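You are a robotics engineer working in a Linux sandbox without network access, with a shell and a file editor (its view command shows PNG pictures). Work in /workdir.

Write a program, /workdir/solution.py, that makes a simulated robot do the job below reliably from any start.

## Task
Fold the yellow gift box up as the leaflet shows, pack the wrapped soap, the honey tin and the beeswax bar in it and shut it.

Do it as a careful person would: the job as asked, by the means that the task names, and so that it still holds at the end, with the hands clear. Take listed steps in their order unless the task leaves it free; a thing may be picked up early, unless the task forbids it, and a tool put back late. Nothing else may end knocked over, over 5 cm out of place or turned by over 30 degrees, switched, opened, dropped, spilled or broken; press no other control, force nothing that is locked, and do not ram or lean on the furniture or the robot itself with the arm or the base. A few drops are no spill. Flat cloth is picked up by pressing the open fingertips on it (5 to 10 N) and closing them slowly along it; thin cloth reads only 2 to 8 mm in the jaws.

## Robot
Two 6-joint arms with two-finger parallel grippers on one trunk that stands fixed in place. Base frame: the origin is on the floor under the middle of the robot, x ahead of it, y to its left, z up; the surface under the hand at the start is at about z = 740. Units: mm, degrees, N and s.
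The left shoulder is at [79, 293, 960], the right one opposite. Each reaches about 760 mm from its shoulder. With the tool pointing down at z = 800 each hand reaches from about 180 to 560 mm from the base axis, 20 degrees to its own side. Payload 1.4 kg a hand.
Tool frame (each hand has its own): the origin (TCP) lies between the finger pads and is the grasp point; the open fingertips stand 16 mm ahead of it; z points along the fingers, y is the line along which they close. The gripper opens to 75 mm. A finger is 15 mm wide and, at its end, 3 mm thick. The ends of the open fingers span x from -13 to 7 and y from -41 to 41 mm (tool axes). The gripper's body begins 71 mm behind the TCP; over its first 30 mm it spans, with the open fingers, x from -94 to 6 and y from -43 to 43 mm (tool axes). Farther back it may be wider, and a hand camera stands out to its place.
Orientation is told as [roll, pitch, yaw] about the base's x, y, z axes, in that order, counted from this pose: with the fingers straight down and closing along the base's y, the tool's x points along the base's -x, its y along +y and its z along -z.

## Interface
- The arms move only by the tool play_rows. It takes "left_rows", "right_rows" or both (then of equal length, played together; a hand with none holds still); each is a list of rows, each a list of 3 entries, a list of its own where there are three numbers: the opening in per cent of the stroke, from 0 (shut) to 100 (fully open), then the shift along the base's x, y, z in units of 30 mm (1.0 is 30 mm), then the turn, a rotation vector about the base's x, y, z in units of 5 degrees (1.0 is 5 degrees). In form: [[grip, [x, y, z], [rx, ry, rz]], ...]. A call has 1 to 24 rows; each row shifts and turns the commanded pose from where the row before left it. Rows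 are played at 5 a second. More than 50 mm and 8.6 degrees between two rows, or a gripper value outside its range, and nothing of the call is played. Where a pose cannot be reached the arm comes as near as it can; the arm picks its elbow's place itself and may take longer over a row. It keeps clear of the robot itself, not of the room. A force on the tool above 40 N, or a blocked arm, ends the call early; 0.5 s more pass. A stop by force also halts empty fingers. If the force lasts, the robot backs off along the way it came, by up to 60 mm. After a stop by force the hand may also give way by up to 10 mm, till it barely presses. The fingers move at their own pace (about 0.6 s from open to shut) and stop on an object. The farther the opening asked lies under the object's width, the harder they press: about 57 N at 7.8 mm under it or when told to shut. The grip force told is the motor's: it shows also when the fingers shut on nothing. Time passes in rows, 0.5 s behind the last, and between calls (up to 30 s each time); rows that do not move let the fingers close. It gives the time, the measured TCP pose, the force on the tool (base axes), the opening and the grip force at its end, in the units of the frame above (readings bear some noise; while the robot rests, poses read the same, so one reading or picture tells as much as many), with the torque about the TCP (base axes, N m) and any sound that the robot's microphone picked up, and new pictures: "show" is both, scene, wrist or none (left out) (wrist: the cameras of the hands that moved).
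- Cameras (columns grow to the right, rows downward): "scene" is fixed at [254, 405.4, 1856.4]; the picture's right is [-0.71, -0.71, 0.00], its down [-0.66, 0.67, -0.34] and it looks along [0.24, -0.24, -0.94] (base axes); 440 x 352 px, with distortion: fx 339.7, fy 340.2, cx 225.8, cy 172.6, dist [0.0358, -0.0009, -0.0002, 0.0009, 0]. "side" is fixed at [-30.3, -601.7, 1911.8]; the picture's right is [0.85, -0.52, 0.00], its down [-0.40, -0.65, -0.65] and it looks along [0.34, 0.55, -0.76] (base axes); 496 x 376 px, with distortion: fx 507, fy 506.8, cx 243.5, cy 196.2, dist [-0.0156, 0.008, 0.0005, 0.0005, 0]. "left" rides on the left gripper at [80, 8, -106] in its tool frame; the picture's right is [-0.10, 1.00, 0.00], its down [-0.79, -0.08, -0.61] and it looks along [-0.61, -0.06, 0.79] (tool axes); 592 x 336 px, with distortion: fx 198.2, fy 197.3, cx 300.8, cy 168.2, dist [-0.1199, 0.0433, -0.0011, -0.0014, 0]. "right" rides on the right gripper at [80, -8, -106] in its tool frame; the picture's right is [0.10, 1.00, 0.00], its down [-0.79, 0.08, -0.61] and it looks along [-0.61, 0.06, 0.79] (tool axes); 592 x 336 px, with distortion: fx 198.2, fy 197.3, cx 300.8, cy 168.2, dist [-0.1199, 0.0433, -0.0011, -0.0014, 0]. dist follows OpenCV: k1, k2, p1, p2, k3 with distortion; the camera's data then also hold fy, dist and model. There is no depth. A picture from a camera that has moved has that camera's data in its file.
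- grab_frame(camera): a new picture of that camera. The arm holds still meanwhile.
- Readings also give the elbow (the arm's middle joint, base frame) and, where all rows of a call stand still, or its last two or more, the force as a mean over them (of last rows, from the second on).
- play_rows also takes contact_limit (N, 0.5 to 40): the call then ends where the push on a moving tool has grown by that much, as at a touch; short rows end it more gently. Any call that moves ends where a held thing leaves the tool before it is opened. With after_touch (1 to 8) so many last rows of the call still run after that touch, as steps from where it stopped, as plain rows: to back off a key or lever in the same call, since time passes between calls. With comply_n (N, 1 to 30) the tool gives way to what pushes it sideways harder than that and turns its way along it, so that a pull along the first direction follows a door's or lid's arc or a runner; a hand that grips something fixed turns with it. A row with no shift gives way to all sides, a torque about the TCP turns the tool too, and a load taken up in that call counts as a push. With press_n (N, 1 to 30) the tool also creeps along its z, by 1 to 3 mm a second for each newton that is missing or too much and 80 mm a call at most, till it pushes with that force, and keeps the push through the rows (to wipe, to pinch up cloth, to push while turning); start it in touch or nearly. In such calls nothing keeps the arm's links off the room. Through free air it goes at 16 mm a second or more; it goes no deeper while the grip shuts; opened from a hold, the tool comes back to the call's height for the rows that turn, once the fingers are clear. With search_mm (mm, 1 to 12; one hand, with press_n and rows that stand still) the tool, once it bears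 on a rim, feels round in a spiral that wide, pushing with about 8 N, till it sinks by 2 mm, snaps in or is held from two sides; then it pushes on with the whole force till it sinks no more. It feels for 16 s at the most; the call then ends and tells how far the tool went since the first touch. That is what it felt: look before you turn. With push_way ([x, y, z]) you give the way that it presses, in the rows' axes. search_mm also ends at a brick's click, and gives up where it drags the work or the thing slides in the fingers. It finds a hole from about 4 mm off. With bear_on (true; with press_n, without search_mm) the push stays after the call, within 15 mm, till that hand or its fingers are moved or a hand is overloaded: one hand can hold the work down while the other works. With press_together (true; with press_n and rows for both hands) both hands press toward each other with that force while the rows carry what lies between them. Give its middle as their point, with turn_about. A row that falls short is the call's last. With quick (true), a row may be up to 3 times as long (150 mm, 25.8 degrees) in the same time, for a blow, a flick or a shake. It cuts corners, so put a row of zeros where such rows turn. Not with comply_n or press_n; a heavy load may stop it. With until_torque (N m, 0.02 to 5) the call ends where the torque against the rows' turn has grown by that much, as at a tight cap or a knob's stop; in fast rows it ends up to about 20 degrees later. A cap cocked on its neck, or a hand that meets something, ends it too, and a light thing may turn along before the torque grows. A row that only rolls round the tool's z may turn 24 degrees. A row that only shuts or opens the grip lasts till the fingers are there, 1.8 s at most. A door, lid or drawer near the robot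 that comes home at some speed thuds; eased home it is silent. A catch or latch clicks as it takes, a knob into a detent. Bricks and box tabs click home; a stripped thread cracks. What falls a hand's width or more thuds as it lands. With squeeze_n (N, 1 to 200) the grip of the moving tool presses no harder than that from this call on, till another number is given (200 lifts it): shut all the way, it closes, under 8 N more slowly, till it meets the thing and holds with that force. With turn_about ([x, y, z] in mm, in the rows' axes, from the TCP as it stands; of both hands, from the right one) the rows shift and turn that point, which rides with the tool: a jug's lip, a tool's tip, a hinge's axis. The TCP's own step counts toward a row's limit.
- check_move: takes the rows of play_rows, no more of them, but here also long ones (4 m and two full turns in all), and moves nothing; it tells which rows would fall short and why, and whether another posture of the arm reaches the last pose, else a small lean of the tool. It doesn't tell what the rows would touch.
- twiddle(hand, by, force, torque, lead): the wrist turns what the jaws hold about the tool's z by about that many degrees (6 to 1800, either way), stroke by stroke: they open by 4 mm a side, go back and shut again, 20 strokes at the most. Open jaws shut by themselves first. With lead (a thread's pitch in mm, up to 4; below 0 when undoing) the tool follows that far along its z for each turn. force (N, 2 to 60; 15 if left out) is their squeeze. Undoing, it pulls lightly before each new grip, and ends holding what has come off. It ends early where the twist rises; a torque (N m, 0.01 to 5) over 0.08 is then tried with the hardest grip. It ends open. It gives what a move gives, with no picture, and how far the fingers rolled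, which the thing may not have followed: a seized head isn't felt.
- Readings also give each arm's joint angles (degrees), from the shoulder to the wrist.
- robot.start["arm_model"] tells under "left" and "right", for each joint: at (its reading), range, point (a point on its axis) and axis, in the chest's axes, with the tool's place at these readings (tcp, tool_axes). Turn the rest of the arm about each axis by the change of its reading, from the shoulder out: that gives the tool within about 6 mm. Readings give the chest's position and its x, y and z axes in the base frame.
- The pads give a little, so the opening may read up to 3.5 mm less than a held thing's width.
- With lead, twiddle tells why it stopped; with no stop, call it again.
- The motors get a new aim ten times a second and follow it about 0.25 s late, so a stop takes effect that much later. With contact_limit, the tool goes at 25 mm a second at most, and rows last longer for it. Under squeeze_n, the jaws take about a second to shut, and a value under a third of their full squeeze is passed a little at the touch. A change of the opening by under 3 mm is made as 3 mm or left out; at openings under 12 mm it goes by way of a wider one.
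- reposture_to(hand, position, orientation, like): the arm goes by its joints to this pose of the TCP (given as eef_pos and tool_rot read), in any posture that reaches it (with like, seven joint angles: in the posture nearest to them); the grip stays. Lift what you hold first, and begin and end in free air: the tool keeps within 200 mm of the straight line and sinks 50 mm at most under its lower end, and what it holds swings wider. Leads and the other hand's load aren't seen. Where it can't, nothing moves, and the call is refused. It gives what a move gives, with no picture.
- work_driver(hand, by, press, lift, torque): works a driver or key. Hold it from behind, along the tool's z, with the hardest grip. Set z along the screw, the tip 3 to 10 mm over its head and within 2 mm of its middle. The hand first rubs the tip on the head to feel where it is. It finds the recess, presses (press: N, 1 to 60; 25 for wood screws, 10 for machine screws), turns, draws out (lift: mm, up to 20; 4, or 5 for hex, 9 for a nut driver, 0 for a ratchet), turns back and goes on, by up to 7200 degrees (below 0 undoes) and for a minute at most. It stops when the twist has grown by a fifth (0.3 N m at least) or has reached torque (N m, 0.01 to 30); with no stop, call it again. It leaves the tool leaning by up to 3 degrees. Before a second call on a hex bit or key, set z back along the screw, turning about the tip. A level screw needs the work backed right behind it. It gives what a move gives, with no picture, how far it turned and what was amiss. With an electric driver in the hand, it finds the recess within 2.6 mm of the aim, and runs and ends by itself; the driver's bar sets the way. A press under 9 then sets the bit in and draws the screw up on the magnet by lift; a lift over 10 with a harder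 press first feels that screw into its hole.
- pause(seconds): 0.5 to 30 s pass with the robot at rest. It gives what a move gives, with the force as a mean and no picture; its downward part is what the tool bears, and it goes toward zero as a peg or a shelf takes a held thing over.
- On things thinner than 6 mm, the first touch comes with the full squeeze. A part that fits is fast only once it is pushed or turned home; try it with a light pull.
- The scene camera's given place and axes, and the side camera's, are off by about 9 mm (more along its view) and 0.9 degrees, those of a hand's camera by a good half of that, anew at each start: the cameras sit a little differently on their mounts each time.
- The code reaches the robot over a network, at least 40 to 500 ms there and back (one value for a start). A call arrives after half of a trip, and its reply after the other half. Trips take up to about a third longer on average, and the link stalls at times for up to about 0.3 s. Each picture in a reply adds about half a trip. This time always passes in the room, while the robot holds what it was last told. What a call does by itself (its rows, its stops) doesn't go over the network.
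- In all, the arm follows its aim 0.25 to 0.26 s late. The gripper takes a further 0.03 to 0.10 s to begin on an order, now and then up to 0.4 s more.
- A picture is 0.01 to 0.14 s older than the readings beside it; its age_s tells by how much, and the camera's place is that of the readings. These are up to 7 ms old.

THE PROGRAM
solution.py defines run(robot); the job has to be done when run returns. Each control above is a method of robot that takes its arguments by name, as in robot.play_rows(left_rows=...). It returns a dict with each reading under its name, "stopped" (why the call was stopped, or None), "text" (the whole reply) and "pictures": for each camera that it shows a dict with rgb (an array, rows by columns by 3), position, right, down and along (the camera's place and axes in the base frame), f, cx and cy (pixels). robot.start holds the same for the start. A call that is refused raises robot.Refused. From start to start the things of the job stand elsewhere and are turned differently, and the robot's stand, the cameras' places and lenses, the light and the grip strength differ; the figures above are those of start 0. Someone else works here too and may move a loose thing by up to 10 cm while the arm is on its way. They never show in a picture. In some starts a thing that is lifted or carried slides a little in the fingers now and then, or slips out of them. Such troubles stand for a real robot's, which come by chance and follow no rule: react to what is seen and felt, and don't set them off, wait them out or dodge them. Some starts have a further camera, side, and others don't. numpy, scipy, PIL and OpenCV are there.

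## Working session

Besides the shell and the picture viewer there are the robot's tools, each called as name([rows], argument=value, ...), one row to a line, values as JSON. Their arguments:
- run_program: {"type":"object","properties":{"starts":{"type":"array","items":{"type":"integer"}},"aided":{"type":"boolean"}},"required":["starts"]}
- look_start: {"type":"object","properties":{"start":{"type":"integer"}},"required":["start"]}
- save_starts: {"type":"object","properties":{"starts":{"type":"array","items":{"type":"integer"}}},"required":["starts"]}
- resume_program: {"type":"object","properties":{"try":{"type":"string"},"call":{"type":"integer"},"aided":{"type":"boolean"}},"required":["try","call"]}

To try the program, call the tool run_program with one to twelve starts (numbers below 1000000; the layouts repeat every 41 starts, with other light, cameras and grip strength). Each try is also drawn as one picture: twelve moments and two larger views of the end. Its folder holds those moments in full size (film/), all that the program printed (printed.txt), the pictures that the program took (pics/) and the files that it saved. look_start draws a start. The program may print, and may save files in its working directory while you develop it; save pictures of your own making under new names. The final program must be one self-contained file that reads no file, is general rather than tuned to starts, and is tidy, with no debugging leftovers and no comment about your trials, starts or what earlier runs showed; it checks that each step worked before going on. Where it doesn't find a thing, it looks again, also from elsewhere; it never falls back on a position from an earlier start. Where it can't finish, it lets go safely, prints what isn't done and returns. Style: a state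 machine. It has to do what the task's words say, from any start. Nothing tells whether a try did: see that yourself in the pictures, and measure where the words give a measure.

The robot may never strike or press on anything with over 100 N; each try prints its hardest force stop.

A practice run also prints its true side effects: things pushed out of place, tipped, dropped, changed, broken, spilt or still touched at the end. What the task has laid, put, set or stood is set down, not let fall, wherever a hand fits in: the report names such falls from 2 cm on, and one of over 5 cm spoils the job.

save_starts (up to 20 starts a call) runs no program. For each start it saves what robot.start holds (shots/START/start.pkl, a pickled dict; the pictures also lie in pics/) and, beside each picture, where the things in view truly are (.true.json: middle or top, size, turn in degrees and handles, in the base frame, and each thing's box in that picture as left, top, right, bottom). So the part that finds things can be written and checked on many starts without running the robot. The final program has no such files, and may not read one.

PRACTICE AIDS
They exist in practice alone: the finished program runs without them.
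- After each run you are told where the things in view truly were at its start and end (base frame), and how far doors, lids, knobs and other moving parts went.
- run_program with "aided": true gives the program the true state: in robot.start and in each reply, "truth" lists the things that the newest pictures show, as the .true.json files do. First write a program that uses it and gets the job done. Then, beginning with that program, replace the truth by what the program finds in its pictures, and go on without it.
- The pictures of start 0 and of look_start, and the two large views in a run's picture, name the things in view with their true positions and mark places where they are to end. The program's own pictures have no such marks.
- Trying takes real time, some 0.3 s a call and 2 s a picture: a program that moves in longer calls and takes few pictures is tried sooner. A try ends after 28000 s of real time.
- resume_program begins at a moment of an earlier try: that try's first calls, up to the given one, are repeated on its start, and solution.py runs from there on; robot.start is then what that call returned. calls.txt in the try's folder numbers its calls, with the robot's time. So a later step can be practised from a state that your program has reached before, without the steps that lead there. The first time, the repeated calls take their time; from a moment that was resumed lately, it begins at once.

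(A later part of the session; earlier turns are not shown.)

```bash
cd /workdir; ls; wc -l *.py; cat b.sh
```

```text
b.sh
c30.py
cal1.pkl
cal1.py
cal2.pkl
cal2.py
cal3.py
dry.py
dump0.py
e1.py
e10.py
e11.py
e12.py
e13.py
e14.py
e15.py
e16.py
e17.py
e18.py
e19.py
e2.py
e20.py
e21.py
e22.py
e23.py
e24.py
e25.py
e26.py
e27.py
e3.py
e4.py
e5.py
e6.py
e7.py
e8.py
e9.py
fing.pkl
fing.py
geo0.py
handview.py
kin.py
lay.py
leaf.py
mont.py
o1.py
o2.py
o3.py
o4.py
o5.py
o6.py
o7.py
outl.py
outl2.py
pics
reach.py
runs
shots
slot.py
solution.py
start0
stiff.py
tri.py
v
xbox.py
xcal.py
xlib.py
xlib2.py
xops.py
xvec.py
    23 c30.py
    22 cal1.py
    42 cal2.py
    54 cal3.py
    26 dry.py
     8 dump0.py
    16 e1.py
    21 e10.py
    13 e11.py
     5 e12.py
    12 e13.py
     9 e14.py
    10 e15.py
    14 e16.py
     8 e17.py
    12 e18.py
    19 e19.py
    28 e2.py
    14 e20.py
    12 e21.py
     9 e22.py
    14 e23.py
    12 e24.py
    15 e25.py
     9 e26.py
     6 e27.py
    52 e3.py
    15 e4.py
    18 e5.py
    30 e6.py
    18 e7.py
     5 e8.py
    17 e9.py
    58 fing.py
    18 geo0.py
    17 handview.py
    21 kin.py
    17 lay.py
    37 leaf.py
    23 mont.py
    11 o1.py
     6 o2.py
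    15 o3.py
     8 o4.py
     9 o5.py
    18 o6.py
     8 o7.py
    45 outl.py
    49 outl2.py
    12 reach.py
    16 slot.py
   503 solution.py
    21 stiff.py
    13 tri.py
    67 xbox.py
    21 xcal.py
    70 xlib.py
    94 xlib2.py
   244 xops.py
    19 xvec.py
  2028 total
#!/bin/bash
# ./b.sh eN.py [run]   (run: embed that run's saved states so that a resume at a st() time needs no resync)
{ if [ -n "$2" ]; then echo "import base64,pickle;STATES=pickle.loads(base64.b64decode('$(base64 -w0 runs/$2*/states.pkl)'))"; else echo "STATES={}"; fi
cat xlib.py xcal.py xbox.py xlib2.py xops.py $1; } > solution.py
```

```bash
cd /workdir; cat xlib.py xcal.py xbox.py
```

```text
import numpy as np, cv2, pickle, math
from scipy.spatial.transform import Rotation as Rot
np.set_printoptions(precision=1,suppress=True,linewidth=200)
R0=np.diag([-1.,1,-1])
def rpy2R(r): return Rot.from_euler('xyz',r,degrees=True).as_matrix()@R0
def R2rpy(R): return Rot.from_matrix(R@R0).as_euler('xyz',degrees=True)
def rv(v): return Rot.from_rotvec(v,degrees=True).as_matrix()
def logR(R): return Rot.from_matrix(R).as_rotvec(degrees=True)
class X:
    def __init__(s,robot):
        s.r=robot; s.last=robot.start; s.cmd={}; s.grip={}; s.n=0
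        for h in('left','right'):
            s.cmd[h]=s.meas(h); s.grip[h]=min(100,s.last[h+'_finger_gap']/.75)
    def meas(s,h): return np.array(s.last[h+'_eef_pos'],float), rpy2R(s.last[h+'_tool_rot'])
    def show(s,tag=''):
        for h in('left','right'):
            p,R=s.meas(h)
            print(tag,'t',s.last['t'],h,'pos',p,'rot',R2rpy(R),'err',p-s.cmd[h][0],logR(R@s.cmd[h][1].T),'F',s.last[h+'_wrist_force'],'gap',s.last[h+'_finger_gap'],s.last['stopped'] or '')
    def go(s,left=None,right=None,step=30,rstep=7,n=None,**kw):
        T={h:t for h,t in(('left',left),('right',right)) if t is not None}
        N=1
        D={}
        for h,t in T.items():
            p=s.cmd[h][0] if t[0] is None else np.array(t[0],float)
            R=s.cmd[h][1] if t[1] is None else (np.array(t[1]) if np.ndim(t[1])==2 else rpy2R(t[1]))
            if len(t)>2: s.grip[h]=t[2]
            D[h]=(p-s.cmd[h][0],logR(R@s.cmd[h][1].T)); s.cmd[h]=(p,R)
            N=max(N,math.ceil(np.linalg.norm(D[h][0])/step),math.ceil(np.linalg.norm(D[h][1])/rstep))
        N=n or N
        left=N
        while left>0:
            k=min(24,left); left-=k
            a={h+'_rows':[[float(s.grip[h]),(D[h][0]/N/30).tolist(),(D[h][1]/N/5).tolist()]]*k for h in T}
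            s.last=s.r.play_rows(**a,**kw)
            if s.last['stopped']: print('STOP',s.last['text']); break
        return s.last
    def pic(s,cam,name):
        r=s.r.grab_frame(camera=cam); p=r['pictures'][cam]
        pickle.dump((p,{k:v for k,v in s.last.items() if k!='pictures'},r.get('truth')),open(name+'.pkl','wb'))
        return p
def ik(h,p,R):
    """joint angles (6) and margin (deg; <0 unreachable)"""
    sg=1 if h=='left' else -1
    W=np.asarray(p,float)-166.5*R[:,2]-44*R[:,0]-[60,300*sg,960]
    az=math.atan2(W[1],W[0]); u=np.array([math.cos(az),math.sin(az),0]); n=np.array([-u[1],u[0],0])
    z=R[:,2]; pitch=math.atan2(-z@u,-z[2]); roll=math.asin(np.clip(z@n,-1,1))
    d=-math.sin(pitch)*u-math.cos(pitch)*np.array([0,0,1.]); J=W-73.8*d
    r,zz=J@u-20,J[2]; L=math.hypot(r,zz); L1,L2=264,252.2
    c=(L1*L1+L*L-L2*L2)/(2*L1*L)
    over=L-(L1+L2)
    a=math.acos(np.clip(c,-1,1)); q2=math.atan2(r,zz)-a
    e=np.array([r-L1*math.sin(q2),zz-L1*math.cos(q2)])
    q3=math.degrees(math.atan2(e[0],e[1])-q2)+13.76; q2=math.degrees(q2)
    q4=math.degrees(pitch)+180-q2-q3
    x0=-math.cos(pitch)*u+math.sin(pitch)*np.array([0,0,1.])
    q6=-math.degrees(math.atan2(np.cross(x0,R[:,0])@z,x0@R[:,0]))
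    q=np.array([-sg*math.degrees(az),q2,q3,q4,90+sg*math.degrees(roll),sg*q6])
    lo=np.array([-148,-88,25,-88,2,-118]);hi=np.array([173,118,175,88,178,118])
    return q,min((q-lo).min(),(hi-q).min(),-over if over>0 else 99)
def cam_model(p):
    K=np.array([[p['f'],0,p['cx']],[0,p['fy'],p['cy']],[0,0,1]]); Rc=np.array([p['right'],p['down'],p['along']])
    U,_,V=np.linalg.svd(Rc); return K,np.array(p['dist']),U@V,np.array(p['position'])
def proj(P,K,D,Rc,C):
    Q=(np.atleast_2d(P)-C)@Rc.T; x=Q[:,:2]/Q[:,2:]; r2=(x**2).sum(1,keepdims=True)
    xd=x*(1+D[0]*r2+D[1]*r2**2)+np.c_[2*D[2]*x[:,0]*x[:,1]+D[3]*(r2[:,0]+2*x[:,0]**2),D[2]*(r2[:,0]+2*x[:,1]**2)+2*D[3]*x[:,0]*x[:,1]]
    return xd*[K[0,0],K[1,1]]+K[:2,2]
def rays(uv,K,D,Rc):
    x=cv2.undistortPointsIter(np.float64(uv).reshape(-1,1,2),K,D,None,None,(3,50,1e-9)).reshape(-1,2)
    d=np.c_[x,np.ones(len(x))]@Rc
    return d/np.linalg.norm(d,axis=1,keepdims=True)
CAL={'dq': [[-0.861, -0.76, 0.914, 1.7, 1.948, -1.921], [-0.372, -0.579, 0.824, 1.901, 0.885, -5.936], [0.153, -0.94, 0.468, 3.739, -1.391, 3.831], [-1.064, -0.597, 1.24, 1.083, 3.566, -1.008], [-0.601, -0.158, 0.967, 0.849, 1.524, 0.794], [-0.176, -0.237, -0.127, 0.51, 1.0, -1.081]], 'base': [[9.979, -1.789, -4.519], [4.894, -0.186, -12.031], [14.737, 5.74, -6.011], [4.93, -2.209, -5.837], [6.765, -0.606, -2.82], [2.674, -0.427, -4.249]], 'tilt': [[-0.201, -1.373], [0.825, -2.353], [0.016, -0.623], [0.362, -1.548], [-0.057, -1.656], [0.392, -1.138]], 'sag': [[0.0, 0.089, 0.042, 1.018, 1.911, 0.0], [0.0, 0.113, 0.002, 0.335, 2.069, 0.0], [0.0, 0.085, -0.041, 0.899, 0.731, 0.0], [0.0, 0.103, -0.005, 0.205, 1.146, 0.0], [0.0, 0.086, 0.018, 0.759, 1.654, 0.0], [0.0, 0.055, 0.187, 0.193, 1.521, 0.0]]}
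def chain(h,q):
    sg=1 if h=='left' else -1
    Rz=rv([0,0,-sg*q[0]]);n=Rz[:,1];p0=np.array([60,300*sg,960.]);p1=p0+Rz@[20,0,0]
    p2=p1+Rz@rv([0,q[1],0])@[0,0,264];p3=p2+Rz@rv([0,q[1]+q[2]-13.76,0])@[0,0,252.2]
    R=Rz@rv([0,q[1]+q[2]+q[3]-180,0]);p4=p3+R@[0,0,-73.8];a5=R[:,0];R=R@rv([sg*(q[4]-90),0,0])
    return np.array([p0,p1,p2,p3,p4,p4]),np.array([[0,0,1.],n,n,n,a5,R[:,2]]),R
def grav(h,q):
    P,A,R=chain(h,q)
    ms=[(1.47,(P[1]+P[2])/2,1),(.98,(P[2]+P[3])/2,2),(.47,P[3]*.4+P[4]*.6,3),(.4,P[4],4),(.7,P[4]-70*R[:,2],5)]
    return np.array([sum(np.cross(c-P[j],[0,0,-9.81e-3*m])@A[j] for m,c,k in ms if k>=j) for j in range(6)])
def tilt(az,t,yaw):
    """tool leaning t deg so that the fingers point toward azimuth az"""
    return rv(np.array([math.sin(math.radians(az)),-math.cos(math.radians(az)),0])*t)@rpy2R([0,0,yaw])
def fk(h,q):
    sg=1 if h=='left' else -1
    Rz=rv([0,0,-sg*q[0]]);p=np.array([60,300*sg,960.])+Rz@[20,0,0]
    p=p+Rz@rv([0,q[1],0])@[0,0,264];p=p+Rz@rv([0,q[1]+q[2]-13.76,0])@[0,0,252.2]
    R=Rz@rv([0,q[1]+q[2]+q[3]-180,0]);p=p+R@[0,0,-73.8]
    R=R@rv([sg*(q[4]-90),0,0])@rv([0,0,sg*q[5]])@R0
    return p+R@[44,0,166.5],R
def _pan():
    P={'base':(None,None,None,[(-51.5,-88.3),(51.5,-88.3),(51.5,88.3),(-51.5,88.3)]),
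     'F':('base',(-51.5,0),(-1,0),[(-51.5,-84.9),(-51.5,84.9),(-125,84.9),(-125,10),(-118,7),(-115,0),(-118,-7),(-125,-10),(-125,-84.9)]),
     'B':('base',(51.5,0),(1,0),[(51.5,-84.9),(124.7,-84.9),(124.7,84.9),(51.5,84.9)]),
     'Lid':('B',(124.7,0),(1,0),[(124.7,-77),(224,-77),(224,77),(124.7,77)]),
     'Tk':('Lid',(224,0),(1,0),[(224,-73),(277,-71),(287,-63),(291,-52),(291,52),(287,63),(277,71),(224,73)])}
    for n,s in(('L',1),('R',-1)):
        m=lambda pts,a=1:[(a*x,s*y) for x,y in pts]
        ear=[(53.5,84.9),(53.5,126),(58,132),(106,132),(121.5,108),(122.5,84.9)]
        P[n+'Fe']=('F',(0,s*84.9),(0,s),m(ear,-1));P[n+'Be']=('B',(0,s*84.9),(0,s),m(ear))
        P[n+'W']=('Lid',(0,s*77),(0,s),m([(127,77),(127,86),(137,111),(153,130),(168,140),(186,141.5),(193,140),(214,80),(215,77)]))
        P[n+'O']=('base',(0,s*88.3),(0,s),m([(-52.5,88.3),(52.5,88.3),(52.5,161.4),(-52.5,161.4)]))
        P[n+'T']=(n+'O',(0,s*161.4),(0,s),m([(-52.5,161.4),(52.5,161.4),(52.5,168.1),(-52.5,168.1)]))
        P[n+'I']=(n+'T',(0,s*168.1),(0,s),m([(-48,168.1),(48,168.1),(46,240),(-46,240)]))
    return P
PAN=_pan()
def frames(a):
    T={}
    for n,(par,pt,d,_) in PAN.items():
        if par is None: T[n]=(np.eye(3),np.array([0,0,1.5]));continue
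        R=rv(np.cross([*d,0],[0,0,1.])*a.get(n,0));p=np.array([*pt,0.]);Rp,tp=T[par];T[n]=(Rp@R,tp+Rp@(p-R@p))
    return T
def onp(a,n,x,y,z=0): R,t=frames(a)[n];return R@[x,y,z]+t
def cloud(h,gap):
    C={};zs=np.arange(16,-56,-6.);th=np.interp(-zs,[-16,13,55],[3,7,24]);xf=np.interp(-zs,[-16,17,50,55],[-8,-22,-47,-60])
    C['fing']=np.array([(x,s*(gap/2+t*k),z) for z,t,f in zip(zs,th,xf) for x in np.linspace(f,7,3) for k in(0,1) for s in(1,-1) if z<0])
    C['tip']=np.array([(x,s*(gap/2+t*k),z) for z,t,f in zip(zs,th,xf) for x in np.linspace(f,7,3) for k in(0,1) for s in(1,-1) if z>=0])
    g=lambda X,Y_,Z:np.array(np.meshgrid(X,Y_,Z)).reshape(3,-1).T
    C['body']=np.r_[g(np.linspace(-94,6,11),np.linspace(-43,43,9),[-71,-85,-100]),g(np.linspace(-94,7,11),np.array([-1,-.5,.5,1])*(gap/2+24),[-60,-68]),
      np.array([(-44+29*math.cos(a),29*math.sin(a),z) for a in np.arange(0,6.2,.5) for z in range(-110,-210,-15)])]
    s=8 if h=='left' else -8
    C['cam']=np.r_[g([66,80,96],s+np.array([-21,0,21]),[-102,-115,-128]),g(np.arange(-10,70,10),[s-6,s+6],[-120])]
    return C
def clear(h,p,R,gap,a,tip=(0,0,16)):
    """least distance of each hand part to each panel (box frame)"""
    T=frames(a);out={}
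    for part,Q in cloud(h,gap).items():
        Q=(Q-tip)@R.T+p;out[part,'table']=Q[:,2].min()
        for n,(Rn,tn) in T.items():
            L=(Q-tn)@Rn;V=np.array(PAN[n][3],float);E=np.roll(V,-1,0)-V;W=L[:,None,:2]-V
            u=np.clip((W*E).sum(2)/(E*E).sum(1),0,1);d=np.linalg.norm(W-u[...,None]*E,axis=2).min(1)
            cr=((W[...,1]>0)!=(np.roll(W[...,1],-1,1)>0))&(W[...,0]<E[:,0]*W[...,1]/np.where(E[:,1]==0,1e-9,E[:,1]))
            d[cr.sum(1)%2==1]=0;out[part,n]=np.hypot(d,L[:,2]).min()-1.5
    return out
def near(o,lim=8,skip=('tip',)): return ' '.join('%s/%s:%d'%(*k,v) for k,v in o.items() if v<lim and k[0] not in skip)
def margin(h,box,p,R,tip=(0,0,16)):
    Rb=rv([0,0,box[2]]);R=Rb@R;q,m=ik(h,np.array([box[0],box[1],740])+Rb@np.array(p,float)-R@np.array(tip,float),R)
    return min(m,*[math.hypot(max(J[0]-140,0),max(J[2]-890,0))-40 for J in chain(h,q)[0][3:5]])
def caps(h,box,p,R,tip=(0,0,16)):
    """arm as spheres (x,y,z,r) in the base frame"""
    Rb=rv([0,0,box[2]]);R=Rb@R;P=np.array([box[0],box[1],740])+Rb@np.array(p,float)-R@np.array(tip,float)
    q=ik(h,P,R)[0];J,A,_=chain(h,q);S=[]
    def seg(a,b,r,n=5): S.extend([*(a+(b-a)*t),r] for t in np.linspace(0,1,n))
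    seg(J[1],J[2],45,7);seg(J[2],J[3],40,7);seg(J[3],J[4],38,3);u=A[4]
    seg(J[4],J[4]+65*u,35,3);seg(P+R@[-44,0,-190],P+R@[-44,0,-100],32,4)
    for yy in(-25,25): seg(P+R@[-76,yy,-82],P+R@[-12,yy,-82],27,3)
    seg(P+R@[0,0,-118],P+R@[80,0,-115],12,4);seg(P+R@[80,-10,-115],P+R@[80,10,-115],22,2);seg(P+R@[0,0,8],P+R@[-18,0,-45],12,3)
    return np.array(S)
def apart(a,b): return (np.linalg.norm(a[:,None,:3]-b[None,:,:3],axis=2)-a[:,None,3]-b[None,:,3]).min()
def lean(vx,vy,yaw):
    """fingers pointing along (tan vx, tan vy, -1)"""
    v=np.tan(np.radians([vx,vy]));return tilt(math.degrees(math.atan2(v[1],v[0])),math.degrees(math.atan(np.hypot(*v))),yaw)
def grasp(a,n,x,y,dx,dy,cam):
    """tool pose pinching panel n with the tips at (x,y), fingers pointing along (dx,dy) in the flat blank; cam=+-1 picks the camera side"""
    R,t=frames(a)[n];z=np.array([dx,dy,0.])/math.hypot(dx,dy);yy=np.array([0,0,1.*cam])
    return R@[x,y,0]+t,R@np.c_[np.cross(yy,z),yy,z]
def ud(a): return math.cos(math.radians(a)),math.sin(math.radians(a))
```

```bash
cd /workdir; cat xlib2.py xvec.py dry.py; for f in e9 e16 e21 e25 e26 e27; do echo "#### $f"; cat $f.py; done
```

```text
def true_of(h,P,R,st=0):
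    g=2*st+(h=='right');q=ik(h,P,R)[0];Pj,A,_=chain(h,q);dq=np.array(CAL['dq'][g])+np.array(CAL['sag'][g])*grav(h,q)
    for j in range(5,-1,-1): r=rv(A[j]*dq[j]);R=r@R;P=Pj[j]+r@(P-Pj[j])
    r=rv([*CAL['tilt'][g],0]);return Pj[0]+r@(P-Pj[0])+CAL['base'][g],r@R
def read_of(h,P,R):
    p,r=P,R
    for i in range(4): a,b=true_of(h,p,r);p=p+P-a;r=R@b.T@r
    return p,r
SH={'front wall':'F','back wall':'B','right outer wall':'RO','left outer wall':'LO','right wall top':'RT','left wall top':'LT','right inner wall':'RI','left inner wall':'LI','right front ear':'RFe','left front ear':'LFe','right back ear':'RBe','left back ear':'LBe','lid':'Lid','tuck flap':'Tk','right lid wing':'RW','left lid wing':'LW'}

KP=np.array([80,80,80,12,10,10.])
def jac(h,q,pt):
    P,A,_=chain(h,q);sg=1 if h=='left' else -1;A=A*np.array([-sg,1,1,1,sg,sg])[:,None]
    return np.cross(A,pt-P).T/1000
class Y(X):
    """works in the box frame with the fingertip as the point; goal=(p,R,F)"""
    def __init__(s,robot,box=(371,201,-10)):
        X.__init__(s,robot)
        s.S={}
        old=[v for k,v in STATES.items() if abs(k-robot.start['t'])<.05]
        if old: s.__dict__.update(old[0]);s.k=0;print('restored');return
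        if robot.start['t']>0:
            for h in s.cmd: s.last=robot.reposture_to(hand=h,position=list(robot.start[h+'_eef_pos']),orientation=list(robot.start[h+'_tool_rot']))
            s.last['truth']=s.last.get('truth') or robot.start['truth']
        s.tip={h:np.array([0,0,16.]) for h in s.cmd};s.k=0;s.setbox(box);s.off={h:np.zeros(6) for h in s.cmd}
    def setbox(s,box=None):
        if box is None:
            th={t['name'][16:]:t for t in s.last['truth'] if t['name'].startswith('yellow')};b=th[''];box=(*b['centre'][:2],b['yaw']+90)
        old=(s.c,s.Rb) if hasattr(s,'goal') else None
        s.c=np.array([box[0],box[1],740.]);s.Rb=rv([0,0,box[2]])
        if old is None: s.goal={h:(*s.where(h),np.zeros(3)) for h in s.cmd}
        else: s.goal={h:(s.Rb.T@(old[0]+old[1]@p-s.c),s.Rb.T@old[1]@R,s.Rb.T@old[1]@F) for h,(p,R,F) in s.goal.items()}
    def where(s,h):
        P,R=true_of(h,*s.meas(h));return s.Rb.T@(P+R@s.tip[h]-s.c),s.Rb.T@R
    def force(s,h):
        P,R=s.meas(h);q=ik(h,P,R)[0];J=jac(h,q,P+R@s.tip[h]);e=np.radians(ik(h,*s.cmd[h])[0]-q);w=1/np.array([.25,.6,.4,.05,.05,.04])
        return s.Rb.T@np.linalg.lstsq(J.T*w[:,None],KP*e*w,rcond=None)[0]
    def tq(s,h,p,R,F=np.zeros(3)):
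        R=s.Rb@R;pt=s.c+s.Rb@np.array(p,float);q,m=ik(h,*read_of(h,pt-R@s.tip[h],R))
        q=q+np.degrees(jac(h,q,pt).T@(s.Rb@F)/KP)
        if m<0 or ik(h,*fk(h,q))[1]<0: raise RuntimeError('UNREACH %s %s %s'%(h,p,q))
        return q
    def play(s,Q,**kw):
        rows={h:[] for h in Q}
        for h in Q:
            for q,g in Q[h]:
                P,R=fk(h,q);rows[h].append([float(g),((P-s.cmd[h][0])/30).tolist(),(logR(R@s.cmd[h][1].T)/5).tolist()]);s.cmd[h]=(P,R)
        for i in range(0,len(rows[h]),24):
            s.last=s.r.play_rows(**{h+'_rows':rows[h][i:i+24] for h in Q},**kw)
            t=[l for l in s.last['text'].split('\n') if not l.startswith(('t:','left_','right_','chest','left joints','right joints','truth','stops so far'))]
            if t: print('TEXT',t)
            if 'now the measured' in s.last['text'] or 'out of reach' in s.last['text']:
                for hh in Q: s.cmd[hh]=s.meas(hh);s.goal[hh]=(*s.where(hh),np.zeros(3));s.off[hh]=np.zeros(6)
                break
    def path(s,step=20,rstep=6,**W):
        """W[h]=list of (p,R,grip,F); None keeps; same length for both hands"""
        kw={k:W.pop(k) for k in list(W) if k not in('left','right')}
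        Q={h:[] for h in W}
        for i in range(len(next(iter(W.values())))):
            N=1;T={}
            for h in W:
                w=list(W[h][i])+[None]*4;g=s.goal[h];T[h]=[g[j] if v is None else np.array(v,float) for j,v in enumerate((w[0],w[1],w[3]))]
                if w[2] is not None: s.grip[h]=w[2]
                N=max(N,math.ceil(np.linalg.norm(T[h][0]-g[0])/step),math.ceil(np.linalg.norm(logR(T[h][1]@g[1].T))/rstep),math.ceil(np.linalg.norm(T[h][2]-g[2])/2.5))
            for k in range(1,N+1):
                for h in W:
                    g=s.goal[h];t=T[h];a=k/N
                    Q[h].append((s.tq(h,g[0]+(t[0]-g[0])*a,rv(logR(t[1]@g[1].T)*a)@g[1],g[2]+(t[2]-g[2])*a)+s.off[h],s.grip[h]))
            s.goal.update(T)
        s.play(Q,**kw)
    def to(s,h,p=None,R=None,grip=None,F=None,settle=0,**kw):
        s.path(**{h:[(p,R,grip,F)]},**kw)
        for i in range(settle):
            if np.linalg.norm(s.goal[h][0]-s.where(h)[0])<.9: break
            s.off[h]=s.off[h]+.8*(s.tq(h,*s.goal[h][:2])-ik(h,*s.meas(h))[0]);s.path(**{h:[()]})
    def by(s,h,d,**kw): s.to(h,s.goal[h][0]+d,**kw)
    def jto(s,h,p,R=None):
        s.off[h]=np.zeros(6);q1=s.tq(h,p,R) if R is not None else np.array(p,float)
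        q0=ik(h,*s.cmd[h])[0];n=max(2,int(abs(q1-q0).max()/3.5)+1)
        s.play({h:[(q0+(q1-q0)*i/n,s.grip[h]) for i in range(1,n+1)]})
        s.goal[h]=(np.array(p,float),R,np.zeros(3)) if R is not None else (*s.where(h),np.zeros(3))
    def st(s,tag,h='left',cams=()):
        s.S[s.last['t']]=pickle.loads(pickle.dumps({k:getattr(s,k) for k in('cmd','grip','off','goal','tip','c','Rb')}));pickle.dump(s.S,open('states.pkl','wb'));tag='%.1f_%s'%(s.last['t'],tag)
        tr=s.last.get('truth') or []
        for c in cams:
            r=s.r.grab_frame(camera=c);tr=list(tr)+r['truth'];pickle.dump((r['pictures'][c],{k:v for k,v in s.last.items() if k!='pictures'},r['truth']),open('p%02d_%s_%s.pkl'%(s.k,tag,c),'wb'))
        s.k+=bool(cams)
        a={SH[t['name'][16:]]:round(t['now'],1) for t in tr if 'now' in t and t['name'][16:] in SH}
        b=[t for t in tr if t['name']=='yellow gift box']
        print(tag,h[0],s.where(h)[0],'goal',s.goal[h][0],'F',s.force(h),' '.join('%s=%.1f'%kv for kv in sorted(a.items()) if abs(kv[1])>.3), (*map(int,b[-1]['centre']),int(b[-1]['yaw']+90),b[-1]['tilt']) if b else '')
def retip(y,h,tip):
    p,R,F=y.goal[h];tip=np.array(tip,float);y.goal[h]=(p+R@(tip-y.tip[h]),R,F);y.tip[h]=tip
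def ang(y,n): return [t for t in y.last['truth'] if t['name']=='yellow gift box '+n][0]['now']
def gp(y,h='left'): print('   gap',y.last[h+'_finger_gap'],'gf',y.last[h+'_gripper_force'],'rpy',R2rpy(y.where(h)[1]),'M',y.last[h+'_moment'],'Fr',y.last[h+'_wrist_force'])
def vmargin(h,B,W):
    """B: (M,3) box poses, W: list of (p,R); least margin per box pose and waypoint"""
    sg=1 if h=='left' else -1;c,s=np.cos(np.radians(B[:,2])),np.sin(np.radians(B[:,2]));o=np.zeros_like(c)
    Rb=np.array([[c,-s,o],[s,c,o],[o,o,o+1]]).transpose(2,0,1);p=np.array([w[0] for w in W]);R=np.einsum('mij,kjl->mkil',Rb,np.array([w[1] for w in W]))
    z,x=R[...,2],R[...,0];Wr=np.einsum('mij,kj->mki',Rb,p)+np.c_[B[:,:2],o+740][:,None]-182.5*z-44*x;D=Wr-[60,300*sg,960]
    az=np.arctan2(D[...,1],D[...,0]);ca,sa=np.cos(az),np.sin(az);pit=np.arctan2(-(z[...,0]*ca+z[...,1]*sa),-z[...,2]);roll=np.arcsin(np.clip(-z[...,0]*sa+z[...,1]*ca,-1,1))
    r=np.hypot(D[...,0],D[...,1])+73.8*np.sin(pit)-20;zz=D[...,2]+73.8*np.cos(pit);L=np.hypot(r,zz)
    q2=np.arctan2(r,zz)-np.arccos(np.clip((264**2+L*L-252.2**2)/(528*L),-1,1));q3=np.degrees(np.arctan2(r-264*np.sin(q2),zz-264*np.cos(q2))-q2)+13.76;q2=np.degrees(q2);q4=np.degrees(pit)+180-q2-q3
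    x0=np.stack([-np.cos(pit)*ca,-np.cos(pit)*sa,np.sin(pit)],-1);q6=np.degrees(np.arctan2((np.cross(x0,x)*z).sum(-1),(x0*x).sum(-1)))
    J4x=60+(r+20)*ca
    global WHY
    WHY=np.array([(516-L)/2,q3-25,175-q3,88-abs(q4),88-abs(np.degrees(roll)),118-abs(q6),(np.hypot(np.maximum(Wr[...,0]-140,0),np.maximum(Wr[...,2]-890,0))-45)/2,(np.hypot(np.maximum(J4x-140,0),np.maximum(zz+70,0))-45)/2]);return WHY.min(0)
GRID=np.array([(x,y,a) for x in range(320,521,20) for y in range(40,381,20) for a in range(-60,61,10)],float)
def best(m,k=4): return ' '.join('%s:%d'%(tuple(map(int,GRID[i])),m[i]) for i in np.argsort(-m)[:k])+' n>8:%d'%(m>8).sum()
def back(w,d=70): return w[0]-d*w[1][:,2],w[1]
def why(i): return ' '.join('%s%d'%(['L','q3','q3','q4','q5','q6','pl','pl'][k],WHY[k,i,j]) for j,k in enumerate(WHY[:,i].argmin(0)))
def gi(x,y,a): return int(np.argmin(np.abs(GRID-[x,y,a]).sum(1)))
def amap(m,t=8):
    for yy in range(380,39,-40): print('  y%3d'%yy,' '.join('%9s'%('%d..%d'%(a.min(),a.max()) if len(a) else '-') for x in range(320,521,40) for a in[GRID[(GRID[:,0]==x)&(GRID[:,1]==yy)&(m>t),2]]))
import sys,pickle
src=open('solution.py').read().replace("raise RuntimeError('UNREACH %s %s %s'%(h,p,q))","print('UNREACH',h,np.array(p,float),q)").replace("pickle.dump(","(")
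exec(src)
st=pickle.load(open('shots/0/start.pkl','rb'));import json
TR=json.load(open([f for f in __import__('glob').glob('shots/0/pics/*scene*.true.json')][0]))['things']
class Stub:
    def __init__(s): s.start={**st,'t':float(sys.argv[1]),'truth':TR}
    def rep(s):
        d={**s.start,'text':'t:','stopped':None,'pictures':{'left':0,'right':0,'scene':0,'side':0}}
        for h in('left','right'): d[h+'_eef_pos']=YY.cmd[h][0];d[h+'_tool_rot']=R2rpy(YY.cmd[h][1])
        return d
    def play_rows(s,**k):
        for h in('left','right'):
            for r in k.get(h+'_rows',[]):
                if np.linalg.norm(r[1])*30>50 or np.linalg.norm(r[2])*5>8.6: print('LONG ROW',h)
        return s.rep()
    def pause(s,**k): return s.rep()
    grab_frame=pause
oi=Y.__init__
def ni(s,*a):
    global YY;YY=s;oi(s,*a)
Y.__init__=ni;ob=Y.setbox;Y.setbox=lambda s,box=None:ob(s,box) if box is not None else None
Y.st=lambda s,tag,*a,**k:print('.',tag,end=' ');gp=lambda *a:0
_n=[0]
def lidnow(y): _n[0]+=1;return {**BX,"Lid":-5,"Tk":55*(_n[0]>3)}
run(Stub())
#### e9
def run(robot):
    y=Y(robot);h='left';y.setbox()
    crease(y,h,(-55,35),(-1,0),1,0,34)
    assert angles(y)['F']>5
    y.grip[h]=0
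    R=lambda t:lean(t,-15,70)
    def P(a,r=62):
        t=math.radians(a);return np.array([-51.5-r*math.cos(t)-5*math.sin(t),35,2+r*math.sin(t)-3*math.cos(t)])
    y.jto(h,[-142,35,80],R(25))
    hold(y,'right',(28,-25),tilt(85,45,0));y.setbox()
    y.to(h,[-140,35,6],settle=2);y.st('before')
    y.to(h,[-116,35,5]);y.st('in')
    y.path(left=[([-112,35,15],),([-105,35,30],),(P(50),R(25))]);y.st('50')
    y.path(left=[(P(a),R(max(0,(110-a)/2.4))) for a in(65,80,95,110,125)]);y.st('125')
    y.to(h,P(137),F=[3,0,-3]);y.st('135');wait(y,8);y.st('135')
    y.to(h,F=NF);y.path(left=[(P(a),) for a in(120,100,80)]+[([-100,35,110],)]);y.st('front',cams=[h])
    unhold(y,'right');y.st('end')
#### e16
def run(robot):
    y=Y(robot);y.setbox();h='left';y.grip[h]=0
    R=lambda t:lean(t,-15,70)
    def P(a,r=62):
        t=math.radians(a);return np.array([-51.5-r*math.cos(t)-5*math.sin(t),35,2+r*math.sin(t)-3*math.cos(t)])
    Fn=lambda a,f:f*np.array([math.sin(math.radians(a)),0,math.cos(math.radians(a))])
    y.to(h,P(60),R(10))
    hold(y,'right',(10,-140),tilt(85,35,0));y.setbox()
    y.path(left=[(P(a),R(max(0,(110-a)/2.4)),None,Fn(a,(a-70)/25)) for a in(80,95,110,125,135)]);y.st('135')
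    for a,f in((142,3.5),(150,4),(155,6),(158,10)):
        y.to(h,P(a),F=Fn(a,f));y.st(str(a))
    wait(y,6);y.st('held')
    y.to(h,F=NF);y.path(left=[(P(a),) for a in(120,100,80)]+[([-100,35,110],)]);y.st('front');wait(y,5);y.st('front')
    unhold(y,'right');y.st('end')
#### e21
def run(robot):
    y=Y(robot);y.setbox()
    park(y,'right');y.by('left',60*Z)
    pF=pinchF(y,'left',-1,45,0,42,1)
    carry(y,'left',(400,280,-30))
    backwall(y,pF)
    rise(y,'right');park(y,'right');rise(y,'left')
    pF=pinchF(y,'left',-1,45,0,42,1)
    carry(y,'left',(400,170,0));y.to('left',pF[0],F=-8*Z)
    ears(y,-1)
    flap(y,-1,pF)
    rise(y,'right');y.st('end',cams=['left'])
#### e25
def run(robot):
    y=Y(robot)
    letgo(y,'left',80);rise(y,'left');park(y,'left')
    h='right';y.setbox();y.grip[h]=45;retip(y,h,[0,0,16]);pF=p,R=grasp({'F':89},'F',-51.5-42,-50,*ud(30),-1)
    y.jto(h,p-110*R[:,2],R);y.to(h,p-45*R[:,2],settle=2);y.to(h,p);y.to(h,grip=0,squeeze_n=40);y.st('pinched',h)
    carry(y,'right',(430,170,10));y.to('right',pF[0],F=-8*Z)
    ears(y,1);flap(y,1,pF);rise(y,'left');y.st('a',cams=['left'])
    up=earpinch(y,1,58,73)
    letgo(y,'right',80);y.to('right',[-80,-200,170])
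    roll3(y,-1,32,up);latch(y,-1,5)
    h='right';y.to(h,F=NF);y.to(h,grip=30,squeeze_n=200);y.to(h,[0,-85,45]);y.to(h,grip=0,squeeze_n=40);y.to(h,F=-6*Z);y.st('hold',h);gp(y,h)
    letgo(y,'left',90);y.st('free',cams=['left'])
    y.to('left',[-80,200,170])
    roll3(y,1,28);latch(y,1,5)
    letgo(y,'left',110,40);letgo(y,'right',110,40);park(y,'left');park(y,'right');y.st('end',cams=['left','scene'])
#### e26
def run(robot):
    y=Y(robot);y.tr0=robot.grab_frame(camera='scene')['truth']+robot.grab_frame(camera='side')['truth']
    p,R=wallhold(y,-1);carry(y,'right',(420,100,10));letgo(y,'right',100);y.by('right',[0,-100,0])
    pack(y,'wrapped soap',48,17,(4,-21,3));pack(y,'beeswax bar',34,16,(4,29,3));pack(y,'honey tin',56,18,(4,-14,20),60)
    p,R=wallhold(y,-1);carry(y,'right',(420,150,33));y.to('right',p,F=-6*Z)
    wing(y,1);y.to('right',F=NF);carry(y,'right',(460,170,-12));letgo(y,'right',100)
    y.by('right',[0,-150,40]);p,R=wallhold(y,1);y.to('left',F=-6*Z)
    wing(y,-1);tuck1(y);steer(y);shut(y)
    park(y,'left');y.st('end',cams=['left','scene'])
#### e27
def run(robot):
    y=Y(robot);y.setbox();y.grip['right']=0;y.to('right',F=-6*Z)
    wing(y,1);y.to('right',F=NF);carry(y,'right',(460,170,-12));letgo(y,'right',100)
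    y.by('right',[0,-150,40]);p,R=wallhold(y,1);y.to('left',F=-6*Z)
    wing(y,-1);tuck1(y);steer(y);shut(y)
    park(y,'left');y.st('end',cams=['left','scene']);lidnow(y)
```

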